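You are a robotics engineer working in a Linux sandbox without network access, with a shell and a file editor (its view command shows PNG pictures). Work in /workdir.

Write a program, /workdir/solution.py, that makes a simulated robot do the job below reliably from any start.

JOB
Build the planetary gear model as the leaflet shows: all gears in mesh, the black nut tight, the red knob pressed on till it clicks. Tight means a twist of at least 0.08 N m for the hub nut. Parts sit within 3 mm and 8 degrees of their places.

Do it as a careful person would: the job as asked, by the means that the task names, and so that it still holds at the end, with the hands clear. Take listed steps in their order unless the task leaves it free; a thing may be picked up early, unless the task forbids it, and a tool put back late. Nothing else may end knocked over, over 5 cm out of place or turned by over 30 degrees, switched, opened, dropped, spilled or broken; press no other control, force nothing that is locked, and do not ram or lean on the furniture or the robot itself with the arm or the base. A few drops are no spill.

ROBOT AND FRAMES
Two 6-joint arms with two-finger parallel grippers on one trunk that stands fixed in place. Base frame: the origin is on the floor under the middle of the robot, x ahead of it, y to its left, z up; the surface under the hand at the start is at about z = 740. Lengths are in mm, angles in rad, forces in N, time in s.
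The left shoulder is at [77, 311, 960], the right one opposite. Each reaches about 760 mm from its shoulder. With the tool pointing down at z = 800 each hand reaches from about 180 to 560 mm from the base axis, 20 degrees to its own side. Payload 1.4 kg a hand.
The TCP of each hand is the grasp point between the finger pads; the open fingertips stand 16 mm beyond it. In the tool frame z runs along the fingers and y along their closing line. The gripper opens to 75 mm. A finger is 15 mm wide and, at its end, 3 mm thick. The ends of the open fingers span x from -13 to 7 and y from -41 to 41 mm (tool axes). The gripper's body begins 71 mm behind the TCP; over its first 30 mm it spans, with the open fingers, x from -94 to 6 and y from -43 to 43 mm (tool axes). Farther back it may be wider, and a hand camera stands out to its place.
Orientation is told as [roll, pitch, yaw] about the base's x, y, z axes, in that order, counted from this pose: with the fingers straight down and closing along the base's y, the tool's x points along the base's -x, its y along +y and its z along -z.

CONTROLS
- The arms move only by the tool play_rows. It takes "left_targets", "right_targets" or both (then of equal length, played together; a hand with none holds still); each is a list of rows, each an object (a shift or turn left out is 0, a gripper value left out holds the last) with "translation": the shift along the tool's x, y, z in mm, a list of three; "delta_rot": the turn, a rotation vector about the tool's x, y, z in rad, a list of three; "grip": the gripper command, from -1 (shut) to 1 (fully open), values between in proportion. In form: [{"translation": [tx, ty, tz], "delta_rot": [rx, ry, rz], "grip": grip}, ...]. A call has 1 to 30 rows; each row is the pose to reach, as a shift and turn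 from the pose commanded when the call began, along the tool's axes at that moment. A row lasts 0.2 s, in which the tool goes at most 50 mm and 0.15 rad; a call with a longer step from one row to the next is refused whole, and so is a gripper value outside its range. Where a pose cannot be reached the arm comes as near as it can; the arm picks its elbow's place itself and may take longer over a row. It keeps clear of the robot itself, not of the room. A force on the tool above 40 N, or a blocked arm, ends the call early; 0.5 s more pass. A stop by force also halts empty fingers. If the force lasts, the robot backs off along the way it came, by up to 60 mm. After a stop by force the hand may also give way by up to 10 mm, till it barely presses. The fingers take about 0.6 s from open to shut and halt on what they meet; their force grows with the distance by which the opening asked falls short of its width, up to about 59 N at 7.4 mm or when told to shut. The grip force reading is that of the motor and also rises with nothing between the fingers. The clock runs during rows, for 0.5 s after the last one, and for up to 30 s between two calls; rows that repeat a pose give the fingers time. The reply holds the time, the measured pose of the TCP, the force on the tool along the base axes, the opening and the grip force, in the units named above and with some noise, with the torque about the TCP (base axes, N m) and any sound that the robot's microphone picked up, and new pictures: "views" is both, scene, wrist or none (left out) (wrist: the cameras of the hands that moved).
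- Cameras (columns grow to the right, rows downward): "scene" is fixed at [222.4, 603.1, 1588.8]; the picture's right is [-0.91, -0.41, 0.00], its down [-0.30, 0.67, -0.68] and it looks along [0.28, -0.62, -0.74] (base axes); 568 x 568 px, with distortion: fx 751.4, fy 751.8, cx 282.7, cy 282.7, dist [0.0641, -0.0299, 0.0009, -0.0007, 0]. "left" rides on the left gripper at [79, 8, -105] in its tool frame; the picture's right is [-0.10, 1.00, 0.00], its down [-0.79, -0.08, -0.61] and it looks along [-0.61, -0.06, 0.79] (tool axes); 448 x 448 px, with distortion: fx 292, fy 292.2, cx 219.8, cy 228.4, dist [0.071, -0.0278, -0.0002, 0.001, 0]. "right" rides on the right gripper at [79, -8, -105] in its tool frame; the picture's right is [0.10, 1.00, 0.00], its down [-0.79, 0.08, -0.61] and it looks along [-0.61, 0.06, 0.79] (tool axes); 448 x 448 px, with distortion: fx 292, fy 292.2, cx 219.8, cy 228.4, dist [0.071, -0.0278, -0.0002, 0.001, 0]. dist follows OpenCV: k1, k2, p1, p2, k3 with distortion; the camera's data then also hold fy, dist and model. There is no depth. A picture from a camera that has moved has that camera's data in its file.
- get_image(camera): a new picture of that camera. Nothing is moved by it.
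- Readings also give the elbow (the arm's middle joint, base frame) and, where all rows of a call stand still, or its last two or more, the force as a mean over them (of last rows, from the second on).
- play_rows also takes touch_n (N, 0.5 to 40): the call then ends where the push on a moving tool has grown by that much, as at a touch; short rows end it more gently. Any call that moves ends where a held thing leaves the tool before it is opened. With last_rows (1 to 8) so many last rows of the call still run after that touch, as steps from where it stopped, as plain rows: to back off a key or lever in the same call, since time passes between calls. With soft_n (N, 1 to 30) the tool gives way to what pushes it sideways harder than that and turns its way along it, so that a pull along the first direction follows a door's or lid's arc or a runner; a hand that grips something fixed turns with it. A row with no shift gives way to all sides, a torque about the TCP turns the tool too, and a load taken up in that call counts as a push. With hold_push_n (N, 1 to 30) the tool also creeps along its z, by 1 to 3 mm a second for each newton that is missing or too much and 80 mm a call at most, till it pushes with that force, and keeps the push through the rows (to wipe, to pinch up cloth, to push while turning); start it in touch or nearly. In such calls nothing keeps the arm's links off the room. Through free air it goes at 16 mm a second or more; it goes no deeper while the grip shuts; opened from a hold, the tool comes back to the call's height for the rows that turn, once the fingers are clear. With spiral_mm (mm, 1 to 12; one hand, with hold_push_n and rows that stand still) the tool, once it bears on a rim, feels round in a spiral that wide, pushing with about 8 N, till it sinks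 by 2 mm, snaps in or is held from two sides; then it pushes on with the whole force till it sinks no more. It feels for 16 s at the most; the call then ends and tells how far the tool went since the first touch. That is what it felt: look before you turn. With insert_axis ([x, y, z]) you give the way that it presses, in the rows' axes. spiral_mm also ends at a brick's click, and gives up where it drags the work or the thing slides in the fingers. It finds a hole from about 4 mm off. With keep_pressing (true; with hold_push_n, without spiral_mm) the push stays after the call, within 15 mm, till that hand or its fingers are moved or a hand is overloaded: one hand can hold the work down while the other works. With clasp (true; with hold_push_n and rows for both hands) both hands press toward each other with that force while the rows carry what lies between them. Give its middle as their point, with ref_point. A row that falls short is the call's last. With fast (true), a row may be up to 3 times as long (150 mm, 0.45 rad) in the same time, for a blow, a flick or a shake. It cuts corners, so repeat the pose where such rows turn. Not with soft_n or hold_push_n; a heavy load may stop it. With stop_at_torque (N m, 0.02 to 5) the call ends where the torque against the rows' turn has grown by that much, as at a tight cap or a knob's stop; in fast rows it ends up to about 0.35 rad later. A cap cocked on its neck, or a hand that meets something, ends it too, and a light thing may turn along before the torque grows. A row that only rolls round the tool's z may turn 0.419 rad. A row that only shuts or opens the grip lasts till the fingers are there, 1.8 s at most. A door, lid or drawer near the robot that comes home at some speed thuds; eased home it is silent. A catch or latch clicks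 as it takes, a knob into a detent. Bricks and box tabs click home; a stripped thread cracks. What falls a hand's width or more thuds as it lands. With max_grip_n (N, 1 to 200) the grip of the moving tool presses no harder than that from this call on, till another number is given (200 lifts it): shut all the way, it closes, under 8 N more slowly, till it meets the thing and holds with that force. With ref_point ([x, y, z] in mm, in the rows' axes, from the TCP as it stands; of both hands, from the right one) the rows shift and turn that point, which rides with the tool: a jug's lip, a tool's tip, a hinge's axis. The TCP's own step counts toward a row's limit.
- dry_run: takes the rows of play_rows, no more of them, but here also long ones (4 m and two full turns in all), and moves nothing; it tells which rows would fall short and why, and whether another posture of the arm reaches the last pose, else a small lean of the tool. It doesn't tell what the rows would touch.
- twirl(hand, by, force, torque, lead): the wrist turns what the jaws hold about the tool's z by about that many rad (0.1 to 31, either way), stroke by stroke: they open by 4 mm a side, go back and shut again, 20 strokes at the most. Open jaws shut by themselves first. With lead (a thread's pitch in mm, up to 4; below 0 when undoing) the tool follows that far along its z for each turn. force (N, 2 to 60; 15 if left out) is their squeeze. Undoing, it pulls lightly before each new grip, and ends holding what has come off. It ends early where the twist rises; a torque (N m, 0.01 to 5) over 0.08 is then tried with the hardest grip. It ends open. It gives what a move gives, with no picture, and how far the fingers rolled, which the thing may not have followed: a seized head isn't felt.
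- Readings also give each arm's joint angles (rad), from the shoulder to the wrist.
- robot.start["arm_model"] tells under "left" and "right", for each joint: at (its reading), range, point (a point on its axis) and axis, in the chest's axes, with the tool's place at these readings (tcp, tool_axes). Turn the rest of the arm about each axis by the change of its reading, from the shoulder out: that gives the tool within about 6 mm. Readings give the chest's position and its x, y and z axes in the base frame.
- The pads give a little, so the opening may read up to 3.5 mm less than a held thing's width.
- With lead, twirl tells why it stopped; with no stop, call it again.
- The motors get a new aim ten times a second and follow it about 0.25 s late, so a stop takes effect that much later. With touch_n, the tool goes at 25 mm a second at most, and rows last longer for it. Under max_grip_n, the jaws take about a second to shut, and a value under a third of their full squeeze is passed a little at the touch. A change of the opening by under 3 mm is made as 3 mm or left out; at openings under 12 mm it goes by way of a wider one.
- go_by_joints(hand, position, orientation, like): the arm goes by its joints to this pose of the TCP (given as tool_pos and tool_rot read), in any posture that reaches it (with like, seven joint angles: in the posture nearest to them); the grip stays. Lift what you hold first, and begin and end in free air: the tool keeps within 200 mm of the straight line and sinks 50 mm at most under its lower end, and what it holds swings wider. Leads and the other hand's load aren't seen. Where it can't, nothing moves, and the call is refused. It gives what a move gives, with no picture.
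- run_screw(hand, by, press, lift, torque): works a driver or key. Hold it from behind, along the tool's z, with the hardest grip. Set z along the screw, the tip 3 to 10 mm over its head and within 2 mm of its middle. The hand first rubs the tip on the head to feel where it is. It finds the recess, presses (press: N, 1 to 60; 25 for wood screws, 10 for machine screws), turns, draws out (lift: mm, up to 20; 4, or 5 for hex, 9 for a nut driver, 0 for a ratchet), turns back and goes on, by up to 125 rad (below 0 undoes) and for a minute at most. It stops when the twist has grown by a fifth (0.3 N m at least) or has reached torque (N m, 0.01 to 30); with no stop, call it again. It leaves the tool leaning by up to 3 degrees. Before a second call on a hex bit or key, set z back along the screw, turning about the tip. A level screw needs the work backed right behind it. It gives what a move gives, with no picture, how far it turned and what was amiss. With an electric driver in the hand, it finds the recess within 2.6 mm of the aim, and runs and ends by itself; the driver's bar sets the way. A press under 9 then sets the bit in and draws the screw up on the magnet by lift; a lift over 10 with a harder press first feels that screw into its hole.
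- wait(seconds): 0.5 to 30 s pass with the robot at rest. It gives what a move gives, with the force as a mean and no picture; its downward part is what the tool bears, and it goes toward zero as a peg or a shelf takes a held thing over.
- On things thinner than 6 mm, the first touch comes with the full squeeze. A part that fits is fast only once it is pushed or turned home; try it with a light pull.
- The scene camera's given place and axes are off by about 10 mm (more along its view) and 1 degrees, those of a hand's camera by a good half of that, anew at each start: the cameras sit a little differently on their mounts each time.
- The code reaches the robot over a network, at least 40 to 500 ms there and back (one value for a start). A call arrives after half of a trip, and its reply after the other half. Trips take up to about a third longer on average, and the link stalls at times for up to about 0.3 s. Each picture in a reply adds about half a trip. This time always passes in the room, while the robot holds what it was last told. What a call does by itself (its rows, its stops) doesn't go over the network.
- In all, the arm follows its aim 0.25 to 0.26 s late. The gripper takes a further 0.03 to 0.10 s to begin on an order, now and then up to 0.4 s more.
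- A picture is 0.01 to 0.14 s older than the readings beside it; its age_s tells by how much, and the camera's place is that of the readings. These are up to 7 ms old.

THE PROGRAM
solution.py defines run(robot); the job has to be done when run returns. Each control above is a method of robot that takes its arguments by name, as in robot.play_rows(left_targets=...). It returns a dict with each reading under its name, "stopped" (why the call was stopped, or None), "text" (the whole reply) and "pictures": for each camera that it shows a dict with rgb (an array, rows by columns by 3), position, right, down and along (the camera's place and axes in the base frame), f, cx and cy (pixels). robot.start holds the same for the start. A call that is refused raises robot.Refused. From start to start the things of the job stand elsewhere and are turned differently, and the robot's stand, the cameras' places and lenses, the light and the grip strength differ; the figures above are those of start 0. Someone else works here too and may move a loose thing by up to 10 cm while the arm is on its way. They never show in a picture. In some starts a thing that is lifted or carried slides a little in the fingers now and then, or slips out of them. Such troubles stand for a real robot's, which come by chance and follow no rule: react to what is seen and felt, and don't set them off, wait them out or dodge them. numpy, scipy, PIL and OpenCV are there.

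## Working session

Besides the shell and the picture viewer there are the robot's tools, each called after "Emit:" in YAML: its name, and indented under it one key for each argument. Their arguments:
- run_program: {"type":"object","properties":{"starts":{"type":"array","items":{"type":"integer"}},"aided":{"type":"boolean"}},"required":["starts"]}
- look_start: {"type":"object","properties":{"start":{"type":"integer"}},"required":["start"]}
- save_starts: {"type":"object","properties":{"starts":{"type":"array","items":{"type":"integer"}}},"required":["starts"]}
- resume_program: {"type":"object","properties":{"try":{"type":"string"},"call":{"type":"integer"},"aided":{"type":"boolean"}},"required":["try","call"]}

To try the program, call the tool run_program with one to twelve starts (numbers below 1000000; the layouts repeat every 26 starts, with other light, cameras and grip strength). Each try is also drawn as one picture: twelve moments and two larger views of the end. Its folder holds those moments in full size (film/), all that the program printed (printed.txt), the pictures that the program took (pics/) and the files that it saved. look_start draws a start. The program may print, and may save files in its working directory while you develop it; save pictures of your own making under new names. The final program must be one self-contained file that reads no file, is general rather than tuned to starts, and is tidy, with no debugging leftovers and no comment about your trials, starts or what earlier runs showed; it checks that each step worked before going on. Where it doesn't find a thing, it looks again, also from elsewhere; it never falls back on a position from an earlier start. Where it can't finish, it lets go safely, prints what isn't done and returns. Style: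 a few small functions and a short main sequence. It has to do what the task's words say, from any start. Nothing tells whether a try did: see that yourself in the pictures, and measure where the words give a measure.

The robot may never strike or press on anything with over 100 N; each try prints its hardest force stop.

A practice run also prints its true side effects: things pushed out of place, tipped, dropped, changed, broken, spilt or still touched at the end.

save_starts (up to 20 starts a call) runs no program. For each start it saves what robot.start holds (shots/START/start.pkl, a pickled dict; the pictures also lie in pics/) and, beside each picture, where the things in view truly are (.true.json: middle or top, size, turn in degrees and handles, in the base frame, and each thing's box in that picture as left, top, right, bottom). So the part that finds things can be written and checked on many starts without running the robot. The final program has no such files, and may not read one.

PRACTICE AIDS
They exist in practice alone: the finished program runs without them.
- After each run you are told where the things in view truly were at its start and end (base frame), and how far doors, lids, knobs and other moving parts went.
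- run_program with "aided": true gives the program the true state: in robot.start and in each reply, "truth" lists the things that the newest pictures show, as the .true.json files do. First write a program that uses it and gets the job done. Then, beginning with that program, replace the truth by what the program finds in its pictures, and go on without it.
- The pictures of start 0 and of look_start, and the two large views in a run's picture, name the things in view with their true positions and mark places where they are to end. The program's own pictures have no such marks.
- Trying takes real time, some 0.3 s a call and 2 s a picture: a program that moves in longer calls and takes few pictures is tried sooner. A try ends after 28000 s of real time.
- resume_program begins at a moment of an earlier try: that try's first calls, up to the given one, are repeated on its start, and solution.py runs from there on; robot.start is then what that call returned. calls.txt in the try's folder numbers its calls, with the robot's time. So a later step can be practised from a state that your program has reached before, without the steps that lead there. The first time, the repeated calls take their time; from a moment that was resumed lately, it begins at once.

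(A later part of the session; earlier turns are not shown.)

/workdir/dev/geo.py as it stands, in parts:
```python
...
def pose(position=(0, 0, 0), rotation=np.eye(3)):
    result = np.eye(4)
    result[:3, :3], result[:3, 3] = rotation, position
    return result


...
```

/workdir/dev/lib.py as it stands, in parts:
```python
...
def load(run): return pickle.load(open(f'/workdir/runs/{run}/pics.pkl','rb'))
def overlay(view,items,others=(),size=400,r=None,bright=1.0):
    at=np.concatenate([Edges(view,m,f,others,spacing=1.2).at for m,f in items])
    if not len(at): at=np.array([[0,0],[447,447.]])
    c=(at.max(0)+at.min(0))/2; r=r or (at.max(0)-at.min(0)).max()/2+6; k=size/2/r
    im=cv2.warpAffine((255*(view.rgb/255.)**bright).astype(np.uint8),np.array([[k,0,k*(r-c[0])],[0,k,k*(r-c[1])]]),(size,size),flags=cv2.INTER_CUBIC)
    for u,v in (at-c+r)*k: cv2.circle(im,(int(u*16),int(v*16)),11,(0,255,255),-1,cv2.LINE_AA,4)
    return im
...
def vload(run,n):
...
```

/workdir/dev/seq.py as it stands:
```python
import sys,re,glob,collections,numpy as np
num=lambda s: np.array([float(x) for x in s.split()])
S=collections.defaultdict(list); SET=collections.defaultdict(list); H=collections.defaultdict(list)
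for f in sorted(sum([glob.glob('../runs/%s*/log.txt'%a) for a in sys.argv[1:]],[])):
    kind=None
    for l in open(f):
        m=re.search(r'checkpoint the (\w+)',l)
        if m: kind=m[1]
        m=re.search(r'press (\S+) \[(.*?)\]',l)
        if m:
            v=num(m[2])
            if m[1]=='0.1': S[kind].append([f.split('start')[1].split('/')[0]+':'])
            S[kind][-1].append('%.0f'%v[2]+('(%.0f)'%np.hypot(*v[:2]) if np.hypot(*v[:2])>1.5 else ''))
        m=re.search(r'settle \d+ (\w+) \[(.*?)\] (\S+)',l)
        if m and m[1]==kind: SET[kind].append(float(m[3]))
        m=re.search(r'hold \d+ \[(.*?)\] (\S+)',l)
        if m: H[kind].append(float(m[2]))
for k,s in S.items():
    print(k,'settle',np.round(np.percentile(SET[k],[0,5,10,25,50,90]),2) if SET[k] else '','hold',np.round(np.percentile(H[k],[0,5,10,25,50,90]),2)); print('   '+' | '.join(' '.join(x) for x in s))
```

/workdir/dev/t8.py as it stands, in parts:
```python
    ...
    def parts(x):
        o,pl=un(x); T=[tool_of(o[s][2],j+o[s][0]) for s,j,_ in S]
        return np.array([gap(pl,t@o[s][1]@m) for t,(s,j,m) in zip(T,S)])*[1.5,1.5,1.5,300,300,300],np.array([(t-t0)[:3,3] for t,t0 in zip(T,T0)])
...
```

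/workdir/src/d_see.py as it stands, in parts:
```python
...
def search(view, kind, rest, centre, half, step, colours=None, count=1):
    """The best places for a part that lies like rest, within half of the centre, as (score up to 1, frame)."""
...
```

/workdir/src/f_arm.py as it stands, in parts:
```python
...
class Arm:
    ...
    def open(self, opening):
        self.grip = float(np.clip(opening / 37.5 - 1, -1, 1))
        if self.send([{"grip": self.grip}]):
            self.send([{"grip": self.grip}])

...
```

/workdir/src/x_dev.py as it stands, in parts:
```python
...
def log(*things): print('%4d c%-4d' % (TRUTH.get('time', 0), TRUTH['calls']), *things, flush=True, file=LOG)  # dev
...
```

```bash
cd /workdir/dev; python seq.py 026; cd ..; for s in 28; do awk '/checkpoint the ring/,/checkpoint the keeper/' runs/026_start$s/log.txt | grep -E "press|centre|MISHAP|plan|checkpoint" | cut -c1-170 | head -120; done
```

```text
bearing settle [0.38 0.4  0.42 0.45 0.52 0.61] hold [0.24 0.28 0.29 0.32 0.36 0.49]
   27: 24 12 0 -0 | 27: 22 12 1(2) 1(2) | 27: 4 4 3 3 | 27: 24 13 2 1 1 | 28: 24 8 -0 -1 | 28: 24 14 0 -0 | 28: 24 13 1 -0 -0 | 31: 24 11 2 2 | 31: 3 3 1 0 | 31: 23 18 8 -0 -1 | 31: 24 20 8 1 0 | 33: 24 20 7 -0 -0 | 33: 24 19 6 -0 0 | 33: 24 20 7 0 -0 | 36: 23 23 23 22 4 4 4 | 36: 4 3 2 | 36: 22 20(2) 9(2) -0(2) 0(3) | 36: 25 21 12 0 -0 | 38: 25 17 3 2 2 | 38: 23 20 11 0 0 | 38: 25 21 14 1 1 | 39: 26(3) 26(3) 26(2) 17 0 0 | 39: 24 11 0 -0 -1 | 39: 24 18 7 0 -1 -2 -1 | 40: 24 17 4 1 2 | 40: 24 19 7 -0 -0 | 40: 25 21 10 1 0 | 41: 25 21 9 1 1 | 41: 26(3) 26(3) 14 0 0 | 41: 24 21 8 1 0 | 42: 25 13 1 1 | 42: 25 16 4 1 0 | 42: 25 18 5 -0 -0 | 43: 24 11(2) 1(2) 1 | 43: 24 10 -0 -0 | 43: 23 13 1 0
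planet settle [0.34 0.37 0.37 0.42 0.44 0.46] hold [0.17 0.27 0.32 0.36 0.4  0.48]
   27: 6 0 0 | 27: 5 1 1 | 27: 6 0 0 | 28: 5 -0 -0 | 28: 5 -0 0 | 28: 5 -0 -0 | 31: 6 2 1 1 | 31: 5 4 1 2 | 31: 7 0 0 | 33: 6 -1 1 | 33: 5 3 1 1 | 33: 6 -0 -0 | 36: 6 4 1 2 | 36: 6 1 1 | 36: 5 0 0 | 38: 7 0 -0 | 38: 6 1 -0 -0 | 38: 6 0 0 | 39: 6 0 -0 | 39: 5 2 1 | 39: 5 0 -0 | 40: 6 0 2 | 40: 6 0 0 | 40: 7 -0 -1 | 41: 7 -0 -0 | 41: 7 -0 -0 | 41: 7 -0 -0 | 42: 4 2 1 1 | 42: 5 2 2 | 42: 6 0 -0 | 43: 5 1 1 | 43: 6 -1 -1 | 43: 5 0 1
sun settle [0.4  0.42 0.43 0.48 0.51 0.53] hold [0.32 0.34 0.38 0.42 0.47 0.54]
   27: 36 9 2 1 | 28: 35 7 0 0 | 31: 36 9 -0 -0 | 33: 36 9 1 1 | 36: 38 14 0 0 | 38: 35 8 0 0 | 39: 34 7 0 -0 | 40: 37 10 3 5 1 0 | 41: 35 8 0 0 | 42: 36 9 0 0 | 43: 35 10 2 2
ring settle [0.47 0.5  0.52 0.54 0.56 0.59] hold [0.14 0.44 0.46 0.47 0.49 0.56]
   27: 13 -0(2) -0 | 28: 15 8(3) 6(2) 0(2) 0(2) | 28: 10 2(2) 0(2) 0(2) | 28: 14 7(2) 0(2) 0(2) | 28: 9(2) -0(2) -0(2) | 28: 12 7(2) 1(2) 0(2) | 28: 11 1(2) 0(2) | 28: 10 1(2) 0(2) | 28: 11 0(2) 0(2) | 28: 12 1(3) 0(2) 0(3) | 28: 12(2) 0(2) 0(3) | 28: 11 1(2) 0(2) 0(2) | 28: 12 6 1(2) 0 | 28: 12 6(3) 1(2) 1(2) | 28: 12 0(2) 0(2) | 28: 11 0(2) 0(2) | 28: 11 0(2) 0(2) | 28: 12 0(2) 0(2) | 28: 11 0(2) 0(2) | 28: 11 1(2) 0(2) | 28: 14 6 1(2) 0(2) | 28: 12 2(2) 0(2) 1(2) | 28: 12 1(2) 0(2) | 28: 10 1(2) 0(2) | 28: 11 0(2) 0(2) | 28: 12 0(2) 0(2) | 28: 12 2(2) 0(2) 0(2) | 28: 12 0 0 | 31: 14 -0 -1 | 33: 12 0(2) 0(2) | 36: 14(2) 3(2) 1(2) -0(2) 0(2) | 36: 12(2) 2(2) -1(2) -0(3) | 36: 12(2) 0(3) 0(2) | 36: 11(2) 1(2) -1(3) -0(2) | 36: 14 10(2) 9(3) 2(3) -0(3) -0(3) | 36: 15 9(2) 10(3) 0 0(2) | 38: 3 -0 -0 | 39: 13 -1 -1 | 40: 13(2) 8(2) -1(3) -1(3) | 40: 10 0(3) -0(3) | 40: 9(2) -0(3) 0(3) | 40: 9(2) -0(3) -0(3) | 40: 10(3) 6(2) 5(2) 2(2) 1(2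) 0(2) | 41: 3 -1(2) -0 | 42: 14 -0 -0(2) | 43: 13 8(2) 1(2) 0(2) | 43: 3(2) 0(2) -0(2) | 43: 4(2) 0(2) 0(2) | 43: 8(2) -0(2) 0(2) | 43: 3(2) 0(2) -0(2) | 43: 13 11(3) 10(3) 10(3) 9(3) 9(3) 6(3) | 43: 14 -0(2) -0(2)
keeper settle [0.56 0.56 0.57 0.58 0.62 0.64] hold [0.45 0.46 0.47 0.49 0.56 0.65]
   27: 1 0 1 | 28: 1 3 2 2 | 31: 0 -0 | 33: 1 -1 -1 | 36: 10(2) -0 -0 | 38: 1 -0 -0 | 39: -1 -0 | 41: -0 -0 | 42: 0 -0 | 43: 1 -0 -0
crank settle [0.52 0.52 0.52 0.54 0.56 0.6 ] hold [0.4  0.44 0.45 0.48 0.51 0.56]
   27: 1 1 | 28: 11(5) 11(5) 1 1 | 31: 6 1 2 | 33: 1 5 2(2) 4 3(2) 1 2 | 36: 0 0 | 38: 6 2 0 1 | 39: 7 -0 -0 | 41: 1 -1 2 | 42: 10(3) -0 -0 | 43: -0 -0
nut settle [0.31 0.33 0.34 0.38 0.42 0.49] hold [0.28 0.29 0.3  0.33 0.39 0.51]
   27: 0 0 | 28: 1 1 | 31: 1 1 | 33: -0 0 | 36: 1 1 | 38: 0 0 | 39: 4 4 -0 -0(2) | 41: 1 1 | 42: 4 1 1 | 43: 5 1 -0 0
knob settle [0.5  0.51 0.53 0.53 0.55 0.57] hold [0.47 0.49 0.52 0.54 0.58 0.64]
   27: 8(3) 9(3) 9(2) 8(3) | 27: -0 -0 -0 -3 | 28: 1 0 -1 -1 | 31: -0 -1 -1 -1 -2 | 33: 1 1 0 | 36: 0 0 1 -0 | 38: 1 -0 0 -1 | 39: 1 1 1 -0 | 41: 1 0 -0 -0 | 42: 1 1 1 -0 | 43: 0 1 -1 -1 -2
 770 c374  checkpoint the ring put on
 770 c374  plan ring right final cost 0.61 tilt 0.00 rolls [-1.6, -0.1]
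 780 c379  plan ring right final cost -0.65 tilt 0.00 rolls [-1.6, -0.1]
 811 c394     press 0.1 [-0.5 -0.8 15.1  0.5  0.2 -0.2] TRUE-me [ 1.9  1.3 -1.4] foot [768.0, 784.0] tilt 1 yaw 66.0
 818 c396     press 0.25 [ 3.  -1.7  8.2  0.7  7.4 -0.4] TRUE-me [ 2.9  1.  -1.5] foot [752.0, 788.0] tilt 8 yaw 65.0
 826 c398     press 0.45 [ 1.1 -1.3  6.   0.5  5.4 -3. ] TRUE-me [ 3.1  1.4 -1.2] foot [752.0, 783.0] tilt 5 yaw 62.0
 833 c400     press 0.7 [ 0.9 -1.6  0.5 -0.1  0.3 -1.7] TRUE-me [ 2.8  0.9 -1.6] foot [754.0, 770.0] tilt 0 yaw 63.0
 840 c402     press 1 [ 1.  -1.7  0.2  0.   0.1 -1.1] TRUE-me [ 2.6  0.9 -1.5] foot [754.0, 769.0] tilt 0 yaw 64.0
 840 c403     centre [ 1.  -1.7  0.3  0.   0.1 -0.9] TRUE-me [ 2.9  0.8 -1.5] foot [754.0, 769.0] tilt 0 yaw 64.0
 845 c405     centre [ 1.  -1.8  1.2 -1.  -0.3 -0.8] TRUE-me [ 2.7  1.4 -1.3] foot [754.0, 772.0] tilt 1 yaw 64.0
 849 c407     centre [ 1.1 -1.8  1.  -0.9 -0.2 -0.7] TRUE-me [ 2.4  1.6 -1.4] foot [754.0, 772.0] tilt 1 yaw 64.0
 853 c409     centre [ 1.1 -1.9  1.  -0.9 -0.3 -0.7] TRUE-me [ 2.4  1.7 -1.4] foot [754.0, 772.0] tilt 1 yaw 64.0
 857 c411     centre [ 1.1 -1.9  0.8 -0.7 -0.1 -0.6] TRUE-me [ 2.5  1.9 -2.2] foot [754.0, 771.0] tilt 1 yaw 64.0
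 871 c419     press 0.1 [ 0.5 -0.8  9.9  1.2  1.9  0.2] TRUE-me [ 2.7  1.1 -1.3] foot [761.0, 782.0] tilt 2 yaw 65.0
 878 c421     press 0.25 [ 0.6 -1.7  2.5 -0.   2.3 -1.1] TRUE-me [ 3.   1.1 -1.7] foot [753.0, 775.0] tilt 2 yaw 64.0
 885 c423     press 0.45 [ 0.9 -1.5  0.4  0.   0.2 -2.1] TRUE-me [ 2.5  1.2 -1.3] foot [754.0, 769.0] tilt 0 yaw 63.0
 892 c425     press 0.7 [ 1.  -1.5  0.2  0.1  0.1 -2.3] TRUE-me [ 3.7 -0.2 -1.5] foot [754.0, 769.0] tilt 0 yaw 63.0
 892 c426     centre [ 0.9 -1.5  0.2  0.1  0.1 -1.8] TRUE-me [ 2.8  0.2 -2.5] foot [754.0, 769.0] tilt 0 yaw 63.0
 897 c428     centre [ 0.8 -1.8  1.1 -0.9 -0.1 -1.2] TRUE-me [ 2.6  1.4 -1.3] foot [754.0, 772.0] tilt 1 yaw 64.0
 901 c430     centre [ 0.8 -2.   1.  -0.8 -0.  -1. ] TRUE-me [ 2.5  1.7 -2.2] foot [754.0, 771.0] tilt 1 yaw 64.0
 905 c432     centre [ 0.8 -2.   1.3 -0.9 -0.2 -0.7] TRUE-me [ 2.5  1.5 -1.8] foot [753.0, 772.0] tilt 1 yaw 64.0
 909 c434     centre [ 0.8 -2.   1.3 -1.  -0.3 -0.7] TRUE-me [ 2.4  1.7 -1.7] foot [753.0, 772.0] tilt 1 yaw 64.0
 923 c442     press 0.1 [-1.3  0.  14.3  0.4  0.  -0.4] TRUE-me [ 2.3  1.2 -1.4] foot [768.0, 784.0] tilt 0 yaw 65.0
 930 c444     press 0.25 [ 1.4 -1.8  7.3  1.1  6.7  1.1] TRUE-me [ 2.5  0.  -1.4] foot [752.0, 786.0] tilt 7 yaw 66.0
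 937 c446     press 0.45 [ 1.5 -1.7  0.4 -0.1  0.6 -3.1] TRUE-me [ 3.2  0.6 -1.9] foot [754.0, 771.0] tilt 1 yaw 62.0
 944 c448     press 0.7 [ 1.3 -1.6  0.1 -0.2  0.4 -2.3] TRUE-me [ 3.   2.4 -1.8] foot [754.0, 770.0] tilt 0 yaw 62.0
 944 c449     centre [ 1.4 -1.6  0.  -0.2  0.3 -2. ] TRUE-me [ 3.2  2.1 -1.7] foot [754.0, 770.0] tilt 0 yaw 63.0
 949 c451     centre [ 1.1 -1.7  0.6 -0.6 -0.1 -0.9] TRUE-me [ 2.6  1.6 -2.6] foot [754.0, 771.0] tilt 1 yaw 64.0
 953 c453     centre [ 1.  -1.7  0.8 -0.3 -0.1 -0.8] TRUE-me [ 2.6  1.5 -1.6] foot [754.0, 771.0] tilt 0 yaw 64.0
 957 c455     centre [ 1.  -1.8  1.  -0.5 -0.1 -0.8] TRUE-me [ 2.5  1.4 -1.8] foot [754.0, 771.0] tilt 1 yaw 64.0
 962 c457     centre [ 1.1 -1.7  0.6 -0.4 -0.  -0.9] TRUE-me [ 2.6  1.4 -2.6] foot [754.0, 771.0] tilt 0 yaw 64.0
 976 c465     press 0.1 [ 0.9 -1.3  9.   0.6  1.7 -0.7] TRUE-me [ 2.5  1.2 -1.6] foot [761.0, 781.0] tilt 2 yaw 64.0
 983 c467     press 0.25 [ 1.5 -1.6 -0.   0.1  0.4 -1.9] TRUE-me [ 3.3  0.5 -1.6] foot [754.0, 770.0] tilt 0 yaw 63.0
 990 c469     press 0.45 [ 1.4 -1.6 -0.1 -0.1  0.2 -2. ] TRUE-me [ 3.6  1.1 -1.6] foot [754.0, 770.0] tilt 0 yaw 63.0
 990 c470     centre [ 1.3 -1.6 -0.1 -0.1  0.2 -1.6] TRUE-me [ 3.6  1.  -1.5] foot [754.0, 770.0] tilt 0 yaw 63.0
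 996 c472     centre [ 1.2 -1.5  0.4 -0.5 -0.4 -0.9] TRUE-me [ 2.6  1.1 -2.4] foot [754.0, 771.0] tilt 1 yaw 64.0
1000 c474     centre [ 1.1 -1.6  0.5 -0.3 -0.2 -0.8] TRUE-me [ 2.8  1.3 -2.4] foot [754.0, 771.0] tilt 1 yaw 64.0
1005 c476     centre [ 1.1 -1.7  0.8 -0.4 -0.4 -0.8] TRUE-me [ 2.6  1.6 -1.5] foot [754.0, 771.0] tilt 1 yaw 64.0
1009 c478     centre [ 1.2 -1.6  0.3 -0.3 -0.3 -0.5] TRUE-me [ 2.8  1.4 -2.1] foot [754.0, 771.0] tilt 1 yaw 64.0
1013 c479  MISHAP Mishap("the ring doesn't go on") 
1033 c492  checkpoint the ring put on
1033 c492  plan ring right final cost 0.10 tilt 0.00 rolls [0.0, -0.1]
1037 c495  plan ring right final cost -0.87 tilt 0.01 rolls [0.0, -0.1]
1067 c510     press 0.1 [-0.2 -0.1 12.1  0.6  1.5 -0.5] TRUE-me [ 2.7  1.8 -1.4] foot [764.0, 783.0] tilt 2 yaw 65.0
1074 c512     press 0.25 [ 0.3 -2.3  6.7  0.7  5.5 -1.4] TRUE-me [ 3.3  1.5 -1.4] foot [753.0, 783.0] tilt 6 yaw 65.0
1082 c514     press 0.45 [ 1.3 -1.8  1.  -0.6  0.6 -0.9] TRUE-me [ 2.4  1.3 -2.2] foot [754.0, 771.0] tilt 1 yaw 64.0
1089 c516     press 0.7 [ 1.3 -1.7  0.5 -0.3  0.3 -1.6] TRUE-me [ 2.5  1.3 -1.9] foot [754.0, 770.0] tilt 0 yaw 63.0
1089 c517     centre [ 1.3 -1.7  0.4 -0.3  0.3 -1.3] TRUE-me [ 2.5  1.2 -1.6] foot [754.0, 770.0] tilt 0 yaw 64.0
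1094 c519     centre [ 1.3 -1.9  1.5 -1.4 -0.1 -0.7] TRUE-me [ 2.4  1.5 -1.9] foot [753.0, 773.0] tilt 1 yaw 64.0
1097 c521     centre [ 1.3 -1.9  0.9 -0.8 -0.1 -0.5] TRUE-me [ 2.5  1.6 -2.4] foot [754.0, 771.0] tilt 1 yaw 64.0
1101 c523     centre [ 1.3 -1.9  1.  -0.8 -0.4 -0.5] TRUE-me [ 2.4  1.6 -1.4] foot [754.0, 771.0] tilt 1 yaw 64.0
1105 c525     centre [ 1.3 -1.9  1.5 -0.6 -0.2 -0.4] TRUE-me [ 2.3  1.6 -1.9] foot [754.0, 772.0] tilt 1 yaw 65.0
1119 c533     press 0.1 [ 0.6 -0.4 10.9  0.3  0.7  0.3] TRUE-me [ 3.   1.5 -1.3] foot [764.0, 781.0] tilt 1 yaw 65.0
1127 c535     press 0.25 [ 1.2 -1.7  1.   0.1  1.  -2. ] TRUE-me [ 2.5  1.6 -1.7] foot [754.0, 772.0] tilt 1 yaw 63.0
1133 c537     press 0.45 [ 1.3 -1.9  0.3 -0.   0.3 -1.4] TRUE-me [ 2.5  0.8 -1.5] foot [754.0, 770.0] tilt 0 yaw 64.0
1133 c538     centre [ 1.3 -1.9  0.2  0.   0.3 -1.2] TRUE-me [ 2.6  1.7 -1.7] foot [754.0, 770.0] tilt 0 yaw 64.0
1138 c540     centre [ 1.1 -1.7  0.9 -0.6 -0.3 -0.5] TRUE-me [ 2.6  1.6 -2.4] foot [754.0, 771.0] tilt 1 yaw 64.0
1142 c542     centre [ 1.1 -1.8  0.9 -0.6 -0.4 -0.4] TRUE-me [ 2.7  1.4 -2.3] foot [754.0, 771.0] tilt 1 yaw 64.0
1146 c544     centre [ 1.2 -1.8  1.6 -0.5 -0.3 -0.5] TRUE-me [ 2.6  1.5 -2.1] foot [754.0, 772.0] tilt 1 yaw 64.0
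1150 c546     centre [ 1.2 -1.8  1.7 -0.5 -0.2 -0.5] TRUE-me [ 2.5  1.6 -2.2] foot [755.0, 772.0] tilt 1 yaw 64.0
1164 c554     press 0.1 [ 0.9 -1.  10.1  0.8  0.9  0.2] TRUE-me [ 2.5  0.9 -1.6] foot [763.0, 781.0] tilt 1 yaw 65.0
1171 c556     press 0.25 [ 1.3 -1.9  0.7 -0.4  0.5 -1.6] TRUE-me [ 2.7  1.3 -2.1] foot [754.0, 771.0] tilt 1 yaw 63.0
1179 c558     press 0.45 [ 1.1 -1.7  0.4 -0.3  0.2 -0.9] TRUE-me [ 2.7  1.6 -1.6] foot [754.0, 770.0] tilt 0 yaw 64.0
1179 c559     centre [ 1.1 -1.7  0.4 -0.3  0.2 -0.6] TRUE-me [ 2.6  1.5 -1.8] foot [754.0, 770.0] tilt 0 yaw 64.0
1183 c561     centre [ 1.1 -1.8  1.1 -0.8 -0.2 -0.4] TRUE-me [ 2.4  1.4 -1.5] foot [754.0, 772.0] tilt 1 yaw 65.0
1187 c563     centre [ 1.2 -1.9  1.7 -0.6 -0.4 -0.4] TRUE-me [ 2.2  1.6 -1.9] foot [755.0, 772.0] tilt 1 yaw 65.0
1191 c565     centre [ 1.1 -1.9  1.5 -0.5 -0.2 -0.5] TRUE-me [ 2.2  1.6 -1.7] foot [754.0, 771.0] tilt 1 yaw 65.0
1196 c567     centre [ 1.2 -1.9  1.9 -0.5 -0.3 -0.5] TRUE-me [ 2.3  1.4 -2.2] foot [755.0, 772.0] tilt 1 yaw 65.0
1209 c575     press 0.1 [ 0.6 -0.6 11.1 -0.1  0.1  0.1] TRUE-me [ 2.8  1.4 -1.3] foot [765.0, 781.0] tilt 0 yaw 65.0
1216 c577     press 0.25 [ 1.1 -1.6  0.5 -0.   0.5 -1.4] TRUE-me [ 2.9  0.3 -2. ] foot [754.0, 770.0] tilt 1 yaw 64.0
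1223 c579     press 0.45 [ 1.2 -1.6  0.4 -0.2  0.3 -2.3] TRUE-me [ 2.9  0.1 -1.8] foot [754.0, 770.0] tilt 0 yaw 63.0
1223 c580     centre [ 1.1 -1.6  0.4 -0.2  0.2 -1.8] TRUE-me [ 3.1 -0.3 -1.8] foot [754.0, 770.0] tilt 0 yaw 63.0
1228 c582     centre [ 1.1 -1.7  1.1 -0.6 -0.3 -0.5] TRUE-me [ 2.6  1.3 -1.5] foot [754.0, 771.0] tilt 1 yaw 65.0
1232 c584     centre [ 1.2 -1.9  1.5 -0.6 -0.4 -0.6] TRUE-me [ 2.7  1.5 -2. ] foot [754.0, 772.0] tilt 1 yaw 64.0
1236 c586     centre [ 1.1 -1.8  1.5 -0.6  0.  -0.5] TRUE-me [ 2.4  1.3 -1.9] foot [755.0, 772.0] tilt 1 yaw 64.0
1240 c588     centre [ 1.1 -1.8  1.2 -0.6 -0.1 -0.5] TRUE-me [ 2.4  1.3 -1.6] foot [754.0, 771.0] tilt 1 yaw 65.0
1243 c589  MISHAP Mishap("the ring doesn't go on") 
1264 c602  checkpoint the ring put on
1264 c602  plan ring right final cost 0.06 tilt 0.00 rolls [0.0, -0.1]
1268 c605  plan ring right final cost -0.89 tilt 0.01 rolls [0.0, -0.1]
1297 c620     press 0.1 [-0.1 -0.8 11.7  0.5  1.  -0.7] TRUE-me [ 2.8  1.4 -0.8] foot [764.0, 782.0] tilt 1 yaw 65.0
1305 c622     press 0.25 [ 0.6 -2.7  1.4 -0.3  0.9 -2.4] TRUE-me [ 2.6  0.6 -2.1] foot [754.0, 771.0] tilt 1 yaw 64.0
1313 c624     press 0.45 [ 1.5 -1.8  0.2 -0.1  0.5 -0.3] TRUE-me [ 2.8  0.8 -1.4] foot [754.0, 770.0] tilt 0 yaw 65.0
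1320 c626     press 0.7 [ 1.7 -1.9  0.3 -0.3  0.4 -2.3] TRUE-me [ 2.4  0.9 -1.8] foot [754.0, 770.0] tilt 0 yaw 63.0
1320 c627     centre [ 1.6 -1.9  0.3 -0.3  0.3 -1.8] TRUE-me [ 2.5  0.8 -1.4] foot [754.0, 770.0] tilt 0 yaw 63.0
1325 c629     centre [ 1.4 -1.6  0.7 -0.7 -0.2 -0.8] TRUE-me [ 2.5  1.4 -2.1] foot [754.0, 771.0] tilt 1 yaw 64.0
1329 c631     centre [ 1.4 -1.8  1.3 -0.9 -0.5 -0.5] TRUE-me [ 2.6  1.3 -1.7] foot [753.0, 772.0] tilt 1 yaw 64.0
1333 c633     centre [ 1.4 -1.8  1.2 -0.9 -0.6 -0.5] TRUE-me [ 2.6  1.4 -1.7] foot [753.0, 772.0] tilt 1 yaw 64.0
1337 c635     centre [ 1.4 -1.7  1.1 -0.9 -0.5 -0.4] TRUE-me [ 2.6  1.4 -1.4] foot [754.0, 772.0] tilt 1 yaw 65.0
1352 c644     press 0.1 [ 0.  -2.  11.9  0.2 -0.  -1. ] TRUE-me [ 2.7  1.1 -1. ] foot [765.0, 780.0] tilt 0 yaw 65.0
1360 c646     press 0.25 [ 1.5 -1.8  0.1 -0.1  0.4 -0.1] TRUE-me [ 2.8  0.8 -1.6] foot [754.0, 770.0] tilt 0 yaw 65.0
1367 c648     press 0.45 [ 1.6 -2.   0.4 -0.3  0.4 -2.3] TRUE-me [ 2.7  1.  -2. ] foot [754.0, 770.0] tilt 1 yaw 63.0
1367 c649     centre [ 1.6 -1.9  0.4 -0.3  0.4 -2. ] TRUE-me [ 2.7  0.9 -1.8] foot [754.0, 770.0] tilt 1 yaw 63.0
1371 c651     centre [ 1.4 -1.7  1.6 -0.9 -0.4 -0.7] TRUE-me [ 2.6  1.7 -1.9] foot [754.0, 772.0] tilt 1 yaw 64.0
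1375 c653     centre [ 1.4 -1.8  1.2 -0.9 -0.5 -0.5] TRUE-me [ 2.7  1.8 -1.6] foot [754.0, 772.0] tilt 1 yaw 64.0
1379 c655     centre [ 1.4 -1.8  1.4 -0.9 -0.6 -0.5] TRUE-me [ 2.5  1.9 -1.7] foot [754.0, 772.0] tilt 1 yaw 64.0
1383 c657     centre [ 1.4 -1.8  1.6 -0.9 -0.5 -0.5] TRUE-me [ 2.6  1.9 -2. ] foot [754.0, 772.0] tilt 1 yaw 64.0
1399 c666     press 0.1 [ 0.3  0.5 11.4  0.9  1.2  1.2] TRUE-me [ 2.2  1.8 -1.8] foot [764.0, 783.0] tilt 2 yaw 66.0
1406 c668     press 0.25 [ 1.2 -1.5  1.1  0.   1.2 -1.9] TRUE-me [ 3.3  1.6 -1.4] foot [754.0, 772.0] tilt 1 yaw 63.0
1413 c670     press 0.45 [ 1.5 -1.9  0.2 -0.1  0.3 -2.1] TRUE-me [ 2.8  0.6 -1.5] foot [754.0, 770.0] tilt 0 yaw 63.0
1420 c672     press 0.7 [ 1.5 -1.8  0.2 -0.1  0.3 -2. ] TRUE-me [ 2.7  0.4 -1.7] foot [754.0, 770.0] tilt 0 yaw 63.0
1420 c673     centre [ 1.4 -1.8  0.2 -0.   0.3 -1.6] TRUE-me [ 2.6  0.6 -1.7] foot [754.0, 770.0] tilt 0 yaw 63.0
1425 c675     centre [ 1.3 -1.7  0.9 -0.8 -0.2 -0.8] TRUE-me [ 2.6  1.5 -1.1] foot [754.0, 772.0] tilt 1 yaw 64.0
1429 c677     centre [ 1.4 -1.9  1.5 -1.1 -0.6 -0.6] TRUE-me [ 2.8  1.9 -2. ] foot [754.0, 773.0] tilt 1 yaw 64.0
1433 c679     centre [ 1.3 -1.9  1.5 -1.  -0.5 -0.6] TRUE-me [ 2.7  2.  -1.9] foot [754.0, 773.0] tilt 1 yaw 64.0
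1437 c681     centre [ 1.3 -1.8  0.9 -0.8 -0.4 -0.6] TRUE-me [ 2.6  2.  -1.4] foot [754.0, 772.0] tilt 1 yaw 64.0
1453 c690     press 0.1 [ 0.5  1.3 11.9  0.9  1.2  1.6] TRUE-me [ 1.9  0.8 -1.2] foot [764.0, 783.0] tilt 2 yaw 67.0
1460 c692     press 0.25 [ 0.7 -1.1  6.  -0.1  5.6 -1.6] TRUE-me [ 2.8  0.9 -1.1] foot [752.0, 784.0] tilt 6 yaw 63.0
1467 c694     press 0.45 [ 1.2 -1.6  0.6 -0.3  0.4 -2.6] TRUE-me [ 2.8  0.7 -2. ] foot [754.0, 770.0] tilt 1 yaw 62.0
1474 c696     press 0.7 [ 0.9 -1.1  0.3 -0.   0.1 -2.2] TRUE-me [ 2.9  1.4 -1.6] foot [754.0, 769.0] tilt 0 yaw 63.0
1474 c697     centre [ 0.8 -1.2  0.4 -0.1  0.1 -1.7] TRUE-me [ 2.8  1.4 -1.6] foot [754.0, 769.0] tilt 0 yaw 63.0
1479 c699     centre [ 1.  -1.9  0.8 -0.7  0.1 -1. ] TRUE-me [ 2.7  1.6 -2.1] foot [754.0, 771.0] tilt 1 yaw 64.0
1483 c701     centre [ 1.1 -1.9  1.5 -0.6 -0.1 -0.6] TRUE-me [ 2.8  1.7 -2. ] foot [754.0, 772.0] tilt 1 yaw 64.0
1487 c703     centre [ 1.1 -1.9  1.3 -0.6 -0.2 -0.5] TRUE-me [ 2.8  1.7 -1.8] foot [754.0, 772.0] tilt 1 yaw 64.0
1491 c705     centre [ 1.1 -1.8  1.4 -0.6 -0.4 -0.6] TRUE-me [ 2.6  1.9 -1.8] foot [754.0, 772.0] tilt 1 yaw 64.0
1494 c706  MISHAP Mishap("the ring doesn't go on") 
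1514 c719  checkpoint the ring put on
1514 c719  plan ring right final cost 0.06 tilt 0.00 rolls [0.0, -0.1]
1517 c722  plan ring right final cost -0.88 tilt 0.01 rolls [0.0, -0.1]
1546 c737     press 0.1 [-0.1 -0.4 11.9  0.4  1.6 -0.6] TRUE-me [ 2.2  0.8 -1.2] foot [763.0, 783.0] tilt 2 yaw 65.0
```

```bash
cd /workdir/dev; cat > t15.py <<'E'
import sys,re,glob,pickle,numpy as np
for f in sorted(glob.glob('../runs/026*/log.txt')):
    run=f.split('/')[2]; kind=None; last=None; out=[]
    for l in open(f):
        m=re.search(r'checkpoint the (\w+)',l)
        if m: kind=m[1]
        m=re.search(r'hold (\d+)',l)
        if m: prev,last=(last if last!=int(m[1]) else prev),int(m[1])
        if kind=='ring' and ('press 0.1' in l or 'centre' in l):
            res=[]
            for n in ([prev] if 'press' in l else [last]):
                d=pickle.load(open(f'../runs/{run}/v%03d.pkl'%n,'rb')); T={}
                for t in d['truth']: T.setdefault(t['name'],[]).append(t)
                try:
                    b=T['gear base'][0]; s=T['sun gear'][0]['yaw']-b['yaw']; r=T['ring gear'][0]['yaw']-b['yaw']; P=[(p['yaw']-b['yaw']+s)%30-15 for p in T['planet gear']]
                    res.append('ph %.1f P %s off %.1f'%((r+s/3+5)%10-5,np.round(P),np.hypot(*(np.array(T['ring gear'][0]['centre'])-b['centre'])[:2])))
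                except KeyError as e: res.append(str(e))
            if 'press' in l: out.append([res[0],''])
            else: out[-1][1]=res[0]
    for o in out: print(run,o[0],' -> ',o[1])
E
python t15.py
```

```text
026_start27 ph 4.7 P [-11. -12. -14.] off 1.0  ->  ph 1.7 P [-15. -13. -11.] off 0.0
026_start28 ph -4.3 P [-12. -10. -12.] off 1.0  ->  ph -4.7 P [10. -8. 10.] off 2.2
026_start28 ph -4.3 P [ 11. -10.  11.] off 1.0  ->  ph -4.3 P [10. -7. 11.] off 2.2
026_start28 ph -4.7 P [ 10. -10.  11.] off 1.0  ->  ph -4.3 P [10. -8. 10.] off 2.2
026_start28 ph -3.7 P [11. -9. 11.] off 3.2  ->  ph -4.3 P [10. -7. 11.] off 2.2
026_start28 ph -4.3 P [ 10. -10.  11.] off 0.0  ->  ph -3.7 P [11. -7. 11.] off 2.2
026_start28 ph -3.7 P [ 11. -10.  11.] off 3.0  ->  ph -4.7 P [10. -8. 10.] off 2.2
026_start28 ph -4.3 P [ 11. -10.  11.] off 1.0  ->  ph -3.7 P [10. -7. 11.] off 2.2
026_start28 ph -4.3 P [ 11. -10.  11.] off 1.4  ->  ph -3.7 P [10. -7. 11.] off 2.2
026_start28 ph -3.3 P [11. -9. 11.] off 3.0  ->  ph -3.7 P [10. -7. 11.] off 2.2
026_start28 ph -4.0 P [ 10. -10.  11.] off 1.4  ->  ph -4.7 P [10. -7. 11.] off 2.2
026_start28 ph -4.0 P [ 10. -10.  11.] off 1.4  ->  ph -4.7 P [10. -7. 10.] off 2.2
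026_start28 ph -3.7 P [ 11. -10.  11.] off 1.0  ->  ph -4.7 P [10. -7. 11.] off 2.2
026_start28 ph 4.7 P [ 10. -10.  11.] off 1.0  ->  ph -3.7 P [11. -7. 11.] off 2.2
026_start28 ph -4.7 P [ 10. -10.  11.] off 0.0  ->  ph -3.7 P [10. -7. 11.] off 2.2
026_start28 ph -4.0 P [11. -9. 12.] off 1.0  ->  ph -4.7 P [10. -7. 11.] off 2.2
026_start28 ph -4.3 P [ 10. -10.  11.] off 0.0  ->  ph -4.7 P [10. -7. 11.] off 2.2
026_start28 ph -4.3 P [ 10. -10.  11.] off 1.4  ->  ph -3.7 P [10. -7. 11.] off 2.8
026_start28 ph -4.3 P [ 10. -11.  11.] off 3.0  ->  ph -4.7 P [10. -7. 11.] off 2.2
026_start28 ph -3.7 P [ 10. -10.  11.] off 2.0  ->  ph -3.7 P [10. -7. 11.] off 2.2
026_start28 ph -3.7 P [ 10. -10.  11.] off 2.2  ->  ph -4.7 P [10. -7. 11.] off 2.2
026_start28 ph -4.3 P [ 11. -10.  12.] off 1.0  ->  ph -4.0 P [10. -8. 10.] off 2.2
026_start28 ph -4.0 P [ 10. -10.  11.] off 3.6  ->  ph -3.7 P [10. -7. 11.] off 2.2
026_start28 ph -4.7 P [ 10. -10.  11.] off 1.0  ->  ph -4.7 P [10. -8. 10.] off 3.2
026_start28 ph -4.0 P [11. -9. 12.] off 1.0  ->  ph -4.7 P [10. -7. 10.] off 3.2
026_start28 ph -5.0 P [11. -9. 11.] off 1.0  ->  ph -3.7 P [11. -7. 11.] off 2.2
026_start28 ph -4.7 P [ 11. -10.  12.] off 0.0  ->  ph -3.7 P [10. -7. 11.] off 2.2
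026_start28 ph -3.7 P [ 10. -10.  12.] off 1.0  ->  ph 0.3 P [-13.  13. -12.] off 2.2
026_start31 ph 4.7 P [-14. -13. -12.] off 2.8  ->  ph 1.7 P [-15. -13. -11.] off 1.0
026_start33 ph -5.0 P [-10. -13. -10.] off 2.2  ->  ph 0.7 P [-15. -12.  14.] off 0.0
026_start36 ph 4.0 P [-11. -14. -13.] off 2.8  ->  ph 4.3 P [-12.   9. -11.] off 3.6
026_start36 ph 4.0 P [-14.  10. -12.] off 1.0  ->  ph 4.3 P [-11.   9. -11.] off 2.8
026_start36 ph 4.7 P [-14.  10. -12.] off 1.4  ->  ph 4.3 P [-11.   9. -11.] off 2.8
026_start36 ph 3.7 P [-14.  10. -13.] off 2.8  ->  ph 4.3 P [-11.   9. -11.] off 2.8
026_start36 ph 4.7 P [-13.  10. -12.] off 2.2  ->  ph -5.0 P [12. 11. -9.] off 3.6
026_start36 ph 4.0 P [ 12.  11. -12.] off 3.2  ->  ph 0.0 P [-15.  14.  11.] off 1.0
026_start38 ph -0.3 P [-11. -10. -13.] off 2.2  ->  ph 1.7 P [ 12. -12. -11.] off 1.4
026_start39 ph -5.0 P [-13. -13. -11.] off 1.4  ->  ph 2.0 P [-13. -12. -14.] off 0.0
026_start40 ph 4.7 P [-10. -12. -12.] off 2.2  ->  ph 4.7 P [-11. -11.  10.] off 2.8
026_start40 ph -4.0 P [ -9. -10.  13.] off 2.0  ->  ph 4.7 P [-10. -11.  10.] off 2.8
026_start40 ph -4.0 P [-10. -10.  13.] off 1.0  ->  ph 4.7 P [-10. -10.  10.] off 3.2
026_start40 ph -3.3 P [ -9. -10.  13.] off 1.0  ->  ph 4.7 P [-10. -11.  10.] off 3.2
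026_start40 ph -3.7 P [ -9. -10.  13.] off 0.0  ->  ph 4.0 P [-11. -12.   8.] off 3.6
026_start41 ph 0.0 P [-12. -11. -13.] off 1.0  ->  ph 0.7 P [-13. -15. -15.] off 0.0
026_start42 ph 4.0 P [-12. -11. -13.] off 2.2  ->  ph 0.7 P [ 14.  14. -13.] off 0.0
026_start43 ph -5.0 P [-12. -12. -11.] off 1.0  ->  ph 4.7 P [-10.   9. -10.] off 3.6
026_start43 ph 4.7 P [-12.  11. -11.] off 1.0  ->  ph 4.7 P [-10.   9. -10.] off 3.6
026_start43 ph 4.3 P [-11.  11. -12.] off 1.4  ->  ph 4.7 P [ -9.  10. -10.] off 3.6
026_start43 ph 4.7 P [-10.  11. -11.] off 1.4  ->  ph 4.7 P [-10.   9. -10.] off 3.6
026_start43 ph 4.7 P [-10.  11. -11.] off 1.0  ->  ph 4.7 P [-10.  10. -10.] off 3.6
026_start43 ph -5.0 P [-11.  12. -11.] off 0.0  ->  
026_start43 ph 3.0 P [-14.  13.  12.] off 0.0  ->  ph 0.0 P [ 14. -13.  11.] off 1.0
```

```bash
cd /workdir; awk '$1>=1085 && $1<=1290' runs/026_start40/log.txt | cut -c1-200
```

```text
1085 c481    hold 156 [ 0.  0. -0. -0.  0.  0.] 0.48
1085 c481    base 156 [ 0.2 -0.1  0.6  0.  -0.  -0. ] 0.48
1085 c481     centre [ 1.   2.7 -0.1  0.3 -0.3 -0.3] TRUE-me [ 3.4 -1.1 -0.9] foot [754.0, 770.0] tilt 0 yaw -148.0
1090 c483    hold 157 [ 0.  0. -0. -0.  0. -0.] 0.48
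1090 c483    base 157 [-0.  -0.1 -0.1 -0.   0.   0. ] 0.47
1090 c483     centre [ 1.   2.8  0.1  0.5 -0.3 -0.2] TRUE-me [ 3.4 -1.  -1. ] foot [754.0, 771.0] tilt 1 yaw -148.0
1094 c485    hold 158 [-0. -0.  0. -0.  0.  0.] 0.48
1094 c485    base 158 [-0.2  0.6  0.1  0.  -0.   0.1] 0.47
1094 c485     centre [ 1.1  2.8  0.1  0.3 -0.4 -0.1] TRUE-me [ 3.6 -1.7 -1.1] foot [754.0, 771.0] tilt 1 yaw -148.0
1098 c487    hold 159 [-0. -0. -0. -0.  0. -0.] 0.48
1098 c487    base 159 [ 0.3 -0.6 -0.1 -0.   0.  -0.1] 0.47
1098 c487     centre [ 1.1  2.8  0.   0.4 -0.5 -0.1] TRUE-me [ 3.3 -1.  -0.9] foot [754.0, 771.0] tilt 1 yaw -148.0
1102 c488  MISHAP Mishap("the ring doesn't go on") 
1112 c494    hold 160 [-0.  -0.  -0.  -0.4 -0.1 -0.1] 0.57
1116 c495     put [ 1.7  0.9 -3.5  0.  -0.  -0. ]
1125 c501  checkpoint the ring put on
1125 c501  plan ring left final cost 0.08 tilt 0.00 rolls [-0.1, 0.2]
1128 c504    notice nut ['0.61', '0.61']
1128 c504    noticed 161 nut [370.5  25.6 748.6] [-0.3  0.5  0.2] TRUE-me [ 3.5  0.4 -1.6] foot [740.0, 755.0] tilt 0 yaw -96.0
1128 c504    notice ring ['0.57', '0.57']
1128 c504    noticed 161 ring [248.9  -0.5 752.2] [0.6 0.4 4.7] TRUE-me [ 4.1 -2.5 -5.2] foot [740.0, 755.0] tilt 0 yaw 121.0
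1128 c504  plan ring left final cost -0.81 tilt 0.01 rolls [-0.1, 0.2]
1133 c507    notice nut ['0.57', '0.58']
1133 c507    noticed 162 nut [371.2  26.3 748.8] [0.7 0.7 0.2] TRUE-me [ 2.8 -0.3 -1.8] foot [740.0, 755.0] tilt 0 yaw -96.0
1133 c507    notice ring ['0.57', '0.57']
1133 c507    noticed 162 ring [250.1  -0.4 751.5] [ 1.2  0.  -0.7] TRUE-me [ 2.9 -2.6 -4.5] foot [740.0, 755.0] tilt 0 yaw 121.0
1138 c508     land [ 0.2 -0.  -0.4] [ 0.1 -0.3 -0.2] [ 2.   0.2 -1.8  3.4 -4.9  1.5] [-0.4  0.6 -5.6  1.4 -1.7 -0.5]
1142 c509     sink [ 1.5 -0.3  1. ] [-0.1 -0.2 -0.1]
1143 c510     shut 12.5 13.4
1153 c515    hold 163 [ 1.4  0.3  2.2 -0.9 -3.1  1.4] 0.14
1153 c515    hold 163 [ 0.1  0.8 17.5 -2.2  3.7  0.6] 0.23
1153 c515    base 163 [ 1.1  0.2 -1.9 -0.  -0.1 -0.1] 0.41
1158 c516     land [ 0.4 -0.4 -0.1] [-0.   0.1 -0. ] [ 1.5 -1.8  2.7 -2.1 -0.6 -0.8] [-1.   1.3 -6.7  2.3 -1.5 -0.2]
1158 c517    hold 164 [ 0.4 -2.5 -7.3 -7.7 -2.9  1.3] 0.58
1158 c517    base 164 [-0.6  0.1  1.1 -0.   0.1  0.2] 0.44
1162 c519    hold 165 [ 0.1  0.2 -0.7  1.7 -1.4  1. ] 0.57
1162 c519    base 165 [-1.1  1.9  0.8  0.  -0.   0.1] 0.47
1162 c519     press 0.1 [ 1.1  2.3  9.6 -0.6 -2.3 -0.2] TRUE-me [ 4.2 -3.9 -0.6] foot [761.0, 784.0] tilt 3 yaw -148.0
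1170 c521    hold 166 [-0.6  0.3  0.1  5.4  0.3  4.8] 0.55
1170 c521    base 166 [-0.1 -1.8 -0.5  0.   0.  -0.1] 0.46
1170 c521     press 0.25 [ 0.9  2.1  6.5 -3.8 -4.7 -4.7] TRUE-me [ 3.8 -1.4  0.1] foot [752.0, 786.0] tilt 6 yaw -152.0
1177 c523    hold 167 [-0.9  0.2  0.3  4.   2.   1.7] 0.55
1177 c523    base 167 [ 0.1 -0.4 -0.1 -0.  -0.   0. ] 0.40
1177 c523     press 0.45 [ 1.1  2.   4.8 -3.8 -2.3 -2.9] TRUE-me [ 4.1 -0.9 -0.1] foot [754.0, 780.0] tilt 5 yaw -150.0
1184 c525    hold 168 [-0.3  0.   0.2  0.8  1.2  0.3] 0.52
1184 c525    base 168 [ 1.5 -0.1 -1.1 -0.  -0.  -0.1] 0.39
1184 c525     press 0.7 [-0.1  2.2  2.  -0.8 -0.3 -1.1] TRUE-me [ 3.7 -1.5 -0.3] foot [754.0, 772.0] tilt 1 yaw -149.0
1192 c527    hold 169 [-0.1  0.   0.   0.2  0.4  0. ] 0.52
1192 c527    base 169 [-0.1  0.1  0.1  0.   0.   0. ] 0.40
1192 c527     press 1 [-0.1  2.4  0.8 -0.1 -0.  -1.2] TRUE-me [ 3.7 -0.7 -0.2] foot [754.0, 770.0] tilt 0 yaw -149.0
1199 c529    hold 170 [-0.1 -0.  -0.  -0.3  0.2  0. ] 0.50
1199 c529    base 170 [ 0.3  0.3  0.  -0.   0.   0. ] 0.39
1199 c529     press 1 [-0.2  2.4  0.2  0.3  0.3 -0.8] TRUE-me [ 3.4 -2.  -0.7] foot [754.0, 769.0] tilt 0 yaw -148.0
1199 c530    hold 171 [ 0.  0. -0. -0. -0.  0.] 0.51
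1199 c530    base 171 [-0.2 -0.   0.2  0.  -0.  -0.2] 0.39
1199 c530     centre [ 0.   2.5 -0.   0.3  0.3 -0.4] TRUE-me [ 3.4 -1.1 -0.6] foot [754.0, 769.0] tilt 0 yaw -148.0
1204 c532    hold 172 [-0.  -0.  -0.  -0.1  0.1  0.1] 0.51
1204 c532    base 172 [ 0.3  0.2  0.1 -0.   0.   0.2] 0.39
1204 c532     centre [-0.2  2.4  0.4  0.3  0.1 -0.5] TRUE-me [ 3.3 -1.2 -0.2] foot [754.0, 769.0] tilt 0 yaw -148.0
1209 c534    hold 173 [-0.  -0.   0.  -0.1  0.   0. ] 0.51
1209 c534    base 173 [-0.2  0.2  0.1 -0.  -0.   0.1] 0.39
1209 c534     centre [-0.3  2.4  0.5  0.3  0.1 -0.5] TRUE-me [ 3.6 -1.5 -0.3] foot [754.0, 769.0] tilt 0 yaw -148.0
1213 c536    hold 174 [-0.  0.  0. -0.  0.  0.] 0.51
1213 c536    base 174 [-0.4 -0.8  0.5 -0.  -0.  -0.6] 0.37
1213 c536     centre [0.4 2.7 0.1 0.3 0.1 0.1] TRUE-me [ 3.3 -0.9 -0.5] foot [754.0, 769.0] tilt 0 yaw -148.0
1217 c538    hold 175 [-0. -0.  0. -0.  0.  0.] 0.52
1217 c538    base 175 [-0.3  0.4  0.3 -0.   0.  -0. ] 0.37
1217 c538     centre [ 0.6  2.8  0.2  0.6 -0.1  0.1] TRUE-me [ 3.4 -1.4 -0.8] foot [754.0, 770.0] tilt 0 yaw -148.0
1223 c541     robot: ['stopped in row 1 (left hand): the held thing left the tool; the commanded pose is now the measured one']
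1223 c541  MISHAP Mishap('stopped in row 1 (left hand): the held thing left the tool; the commanded pose is now the measured one') 
1224 c544     resync left False [-0.1  0.1  0.   0.   0.   0. ]
1231 c547  checkpoint the ring put on
1235 c550    notice ring []
1240 c555  spot ring []
1244 c559     resync right False [0. 0. 0. 0. 0. 0.]
1282 c585  spot ring []
1282 c585  MISHAP Mishap('the ring is nowhere to be seen') 
1282 c585  checkpoint the ring put on
1286 c588    notice ring []
```

```bash
cd /workdir; awk '$1>=100 && $1<=135' runs/026_start32/log.txt | cut -c1-230; ls runs/026_start32 | head -80; cat runs/026_start32/printed.txt
```

```text
 118 c61     notice rack ['0.55', '0.55']
 118 c61     noticed 22 rack [512.6 214.9 750.9] [0.9 6.4 0.9] 
 118 c61   rack [513.2 212.2 736.5] [ 0.1 -0.9 90.3] 0.43
 118 c61     bearing [513.1 158.8 747.9] 1.0 0.53 TRUE-me [-3.1 -0.7  3.6] foot [752.0, 759.0] tilt 0 yaw -90.0
 118 c61     bearing [513.1 212.3 748.3] 1.0 0.47 TRUE-me [-3.1 -2.2  3.2] foot [752.0, 759.0] tilt 0 yaw -90.0
 118 c61     bearing [517.7 252.4 745.6] 18.0 0.46 TRUE-me [-3.3 -3.5  3.1] foot [744.0, 761.0] tilt 23 yaw -90.0
 118 c61   checkpoint the bearing put on
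 118 c61   plan base left [390. 440. 740.] cost 5.55 tilt 0.60 rolls [-0.1, 0.1]
 124 c64     base 24 [ 0.1 -9.8  9.2 -0.   0.  -0.8] 0.16
 124 c64     base 24 [217.5  22.4   0.9  -0.    0.    0.2] 0.39
 124 c64   drag base right cost inf tilt 0.60
 124 c64   MISHAP Mishap('the base is out of reach') 
 124 c64   checkpoint the bearing put on
 129 c67     base 25 [-4.1  5.1 -4.  -0.   0.  -1.1] 0.41
 129 c67   drag base right cost inf tilt 0.60
 129 c67   MISHAP Mishap('the base is out of reach') 
 129 c67   checkpoint the bearing put on
 133 c70     base 26 [-0.  -0.   1.5  0.   0.   0.2] 0.40
 133 c70   drag base right cost inf tilt 0.60
 133 c70   MISHAP Mishap('the base is out of reach') 
 133 c70   checkpoint the bearing put on
c0000.pkl
c0061.pkl
c0064.pkl
c0067.pkl
c0070.pkl
c0073.pkl
c0076.pkl
c0079.pkl
c0082.pkl
c0085.pkl
c0088.pkl
c0091.pkl
c0094.pkl
c0098.pkl
calls.txt
film
film.png
log.txt
pics
printed.txt
solution.py
v000.pkl
v001.pkl
v002.pkl
v003.pkl
v004.pkl
v005.pkl
v006.pkl
v007.pkl
v008.pkl
v009.pkl
v010.pkl
v011.pkl
v012.pkl
v013.pkl
v014.pkl
v015.pkl
v016.pkl
v017.pkl
v018.pkl
v019.pkl
v020.pkl
v021.pkl
v022.pkl
v023.pkl
v024.pkl
v025.pkl
v026.pkl
v027.pkl
v028.pkl
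v029.pkl
v030.pkl
v031.pkl
v032.pkl
v033.pkl
v034.pkl
v035.pkl
Stopped: the base is out of reach. Not done: the bearing put on, the bearing put on, the bearing put on, the planet put on, the planet put on, the planet put on, the sun put on, the ring put on, the keeper put on, the crank put on, the nut put on, the nut tightened, the knob put on
```

```bash
cd /workdir/dev; cat show.py | head -40; cat > t16.py <<'E'
from lib import *
ims=[]
for n in 24,25,26:
    v=vload('026_start32',n); ims.append(v.rgb); ims.append(overlay(v,[v.parts[0].placed],size=448))
    print([(t['name'],t['centre']) for t in v.d['truth'] if 'base' in t['name']], v.parts[0].frame[:3,3], v.pose[:3,3])
for n in 163,164,176:
    v=vload('026_start40',n); ims.append(v.rgb)
from PIL import Image
Image.fromarray(np.vstack([np.hstack(ims[i:i+3]) for i in (0,3,6)])).save('../view/a.png')
E
python t16.py
```

```text
import pickle,sys,numpy as np,cv2
from PIL import Image
def grid(ims,cols,name='/workdir/view/a.png'):
    h=max(i.shape[0] for i in ims); w=max(i.shape[1] for i in ims)
    ims=[np.pad(i,((0,h-i.shape[0]),(0,w-i.shape[1]),(0,0))) for i in ims]
    while len(ims)%cols: ims.append(np.zeros_like(ims[0]))
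    Image.fromarray(np.vstack([np.hstack(ims[i:i+cols]) for i in range(0,len(ims),cols)])).save(name)
def label(im,t):
    im=np.ascontiguousarray(im).copy(); cv2.putText(im,str(t),(4,16),cv2.FONT_HERSHEY_SIMPLEX,0.5,(255,255,0),1,cv2.LINE_AA); return im
def zoom(im,c,r,k):
    M=np.array([[k,0,k*(r-c[0])],[0,k,k*(r-c[1])]],float)
    return cv2.warpAffine(im,M,(int(2*r*k),int(2*r*k)),flags=cv2.INTER_CUBIC)
[('gear base', [572.0, 3.0, 772.0])] [634.08  27.17 740.  ] [522.98  98.45 912.16]
[('gear base', [572.0, 3.0, 772.0])] [851.58  49.58 740.86] [512.22 160.94 933.43]
[('gear base', [572.0, 3.0, 772.0])] [847.45  54.71 736.85] [506.42 162.96 921.99]
```

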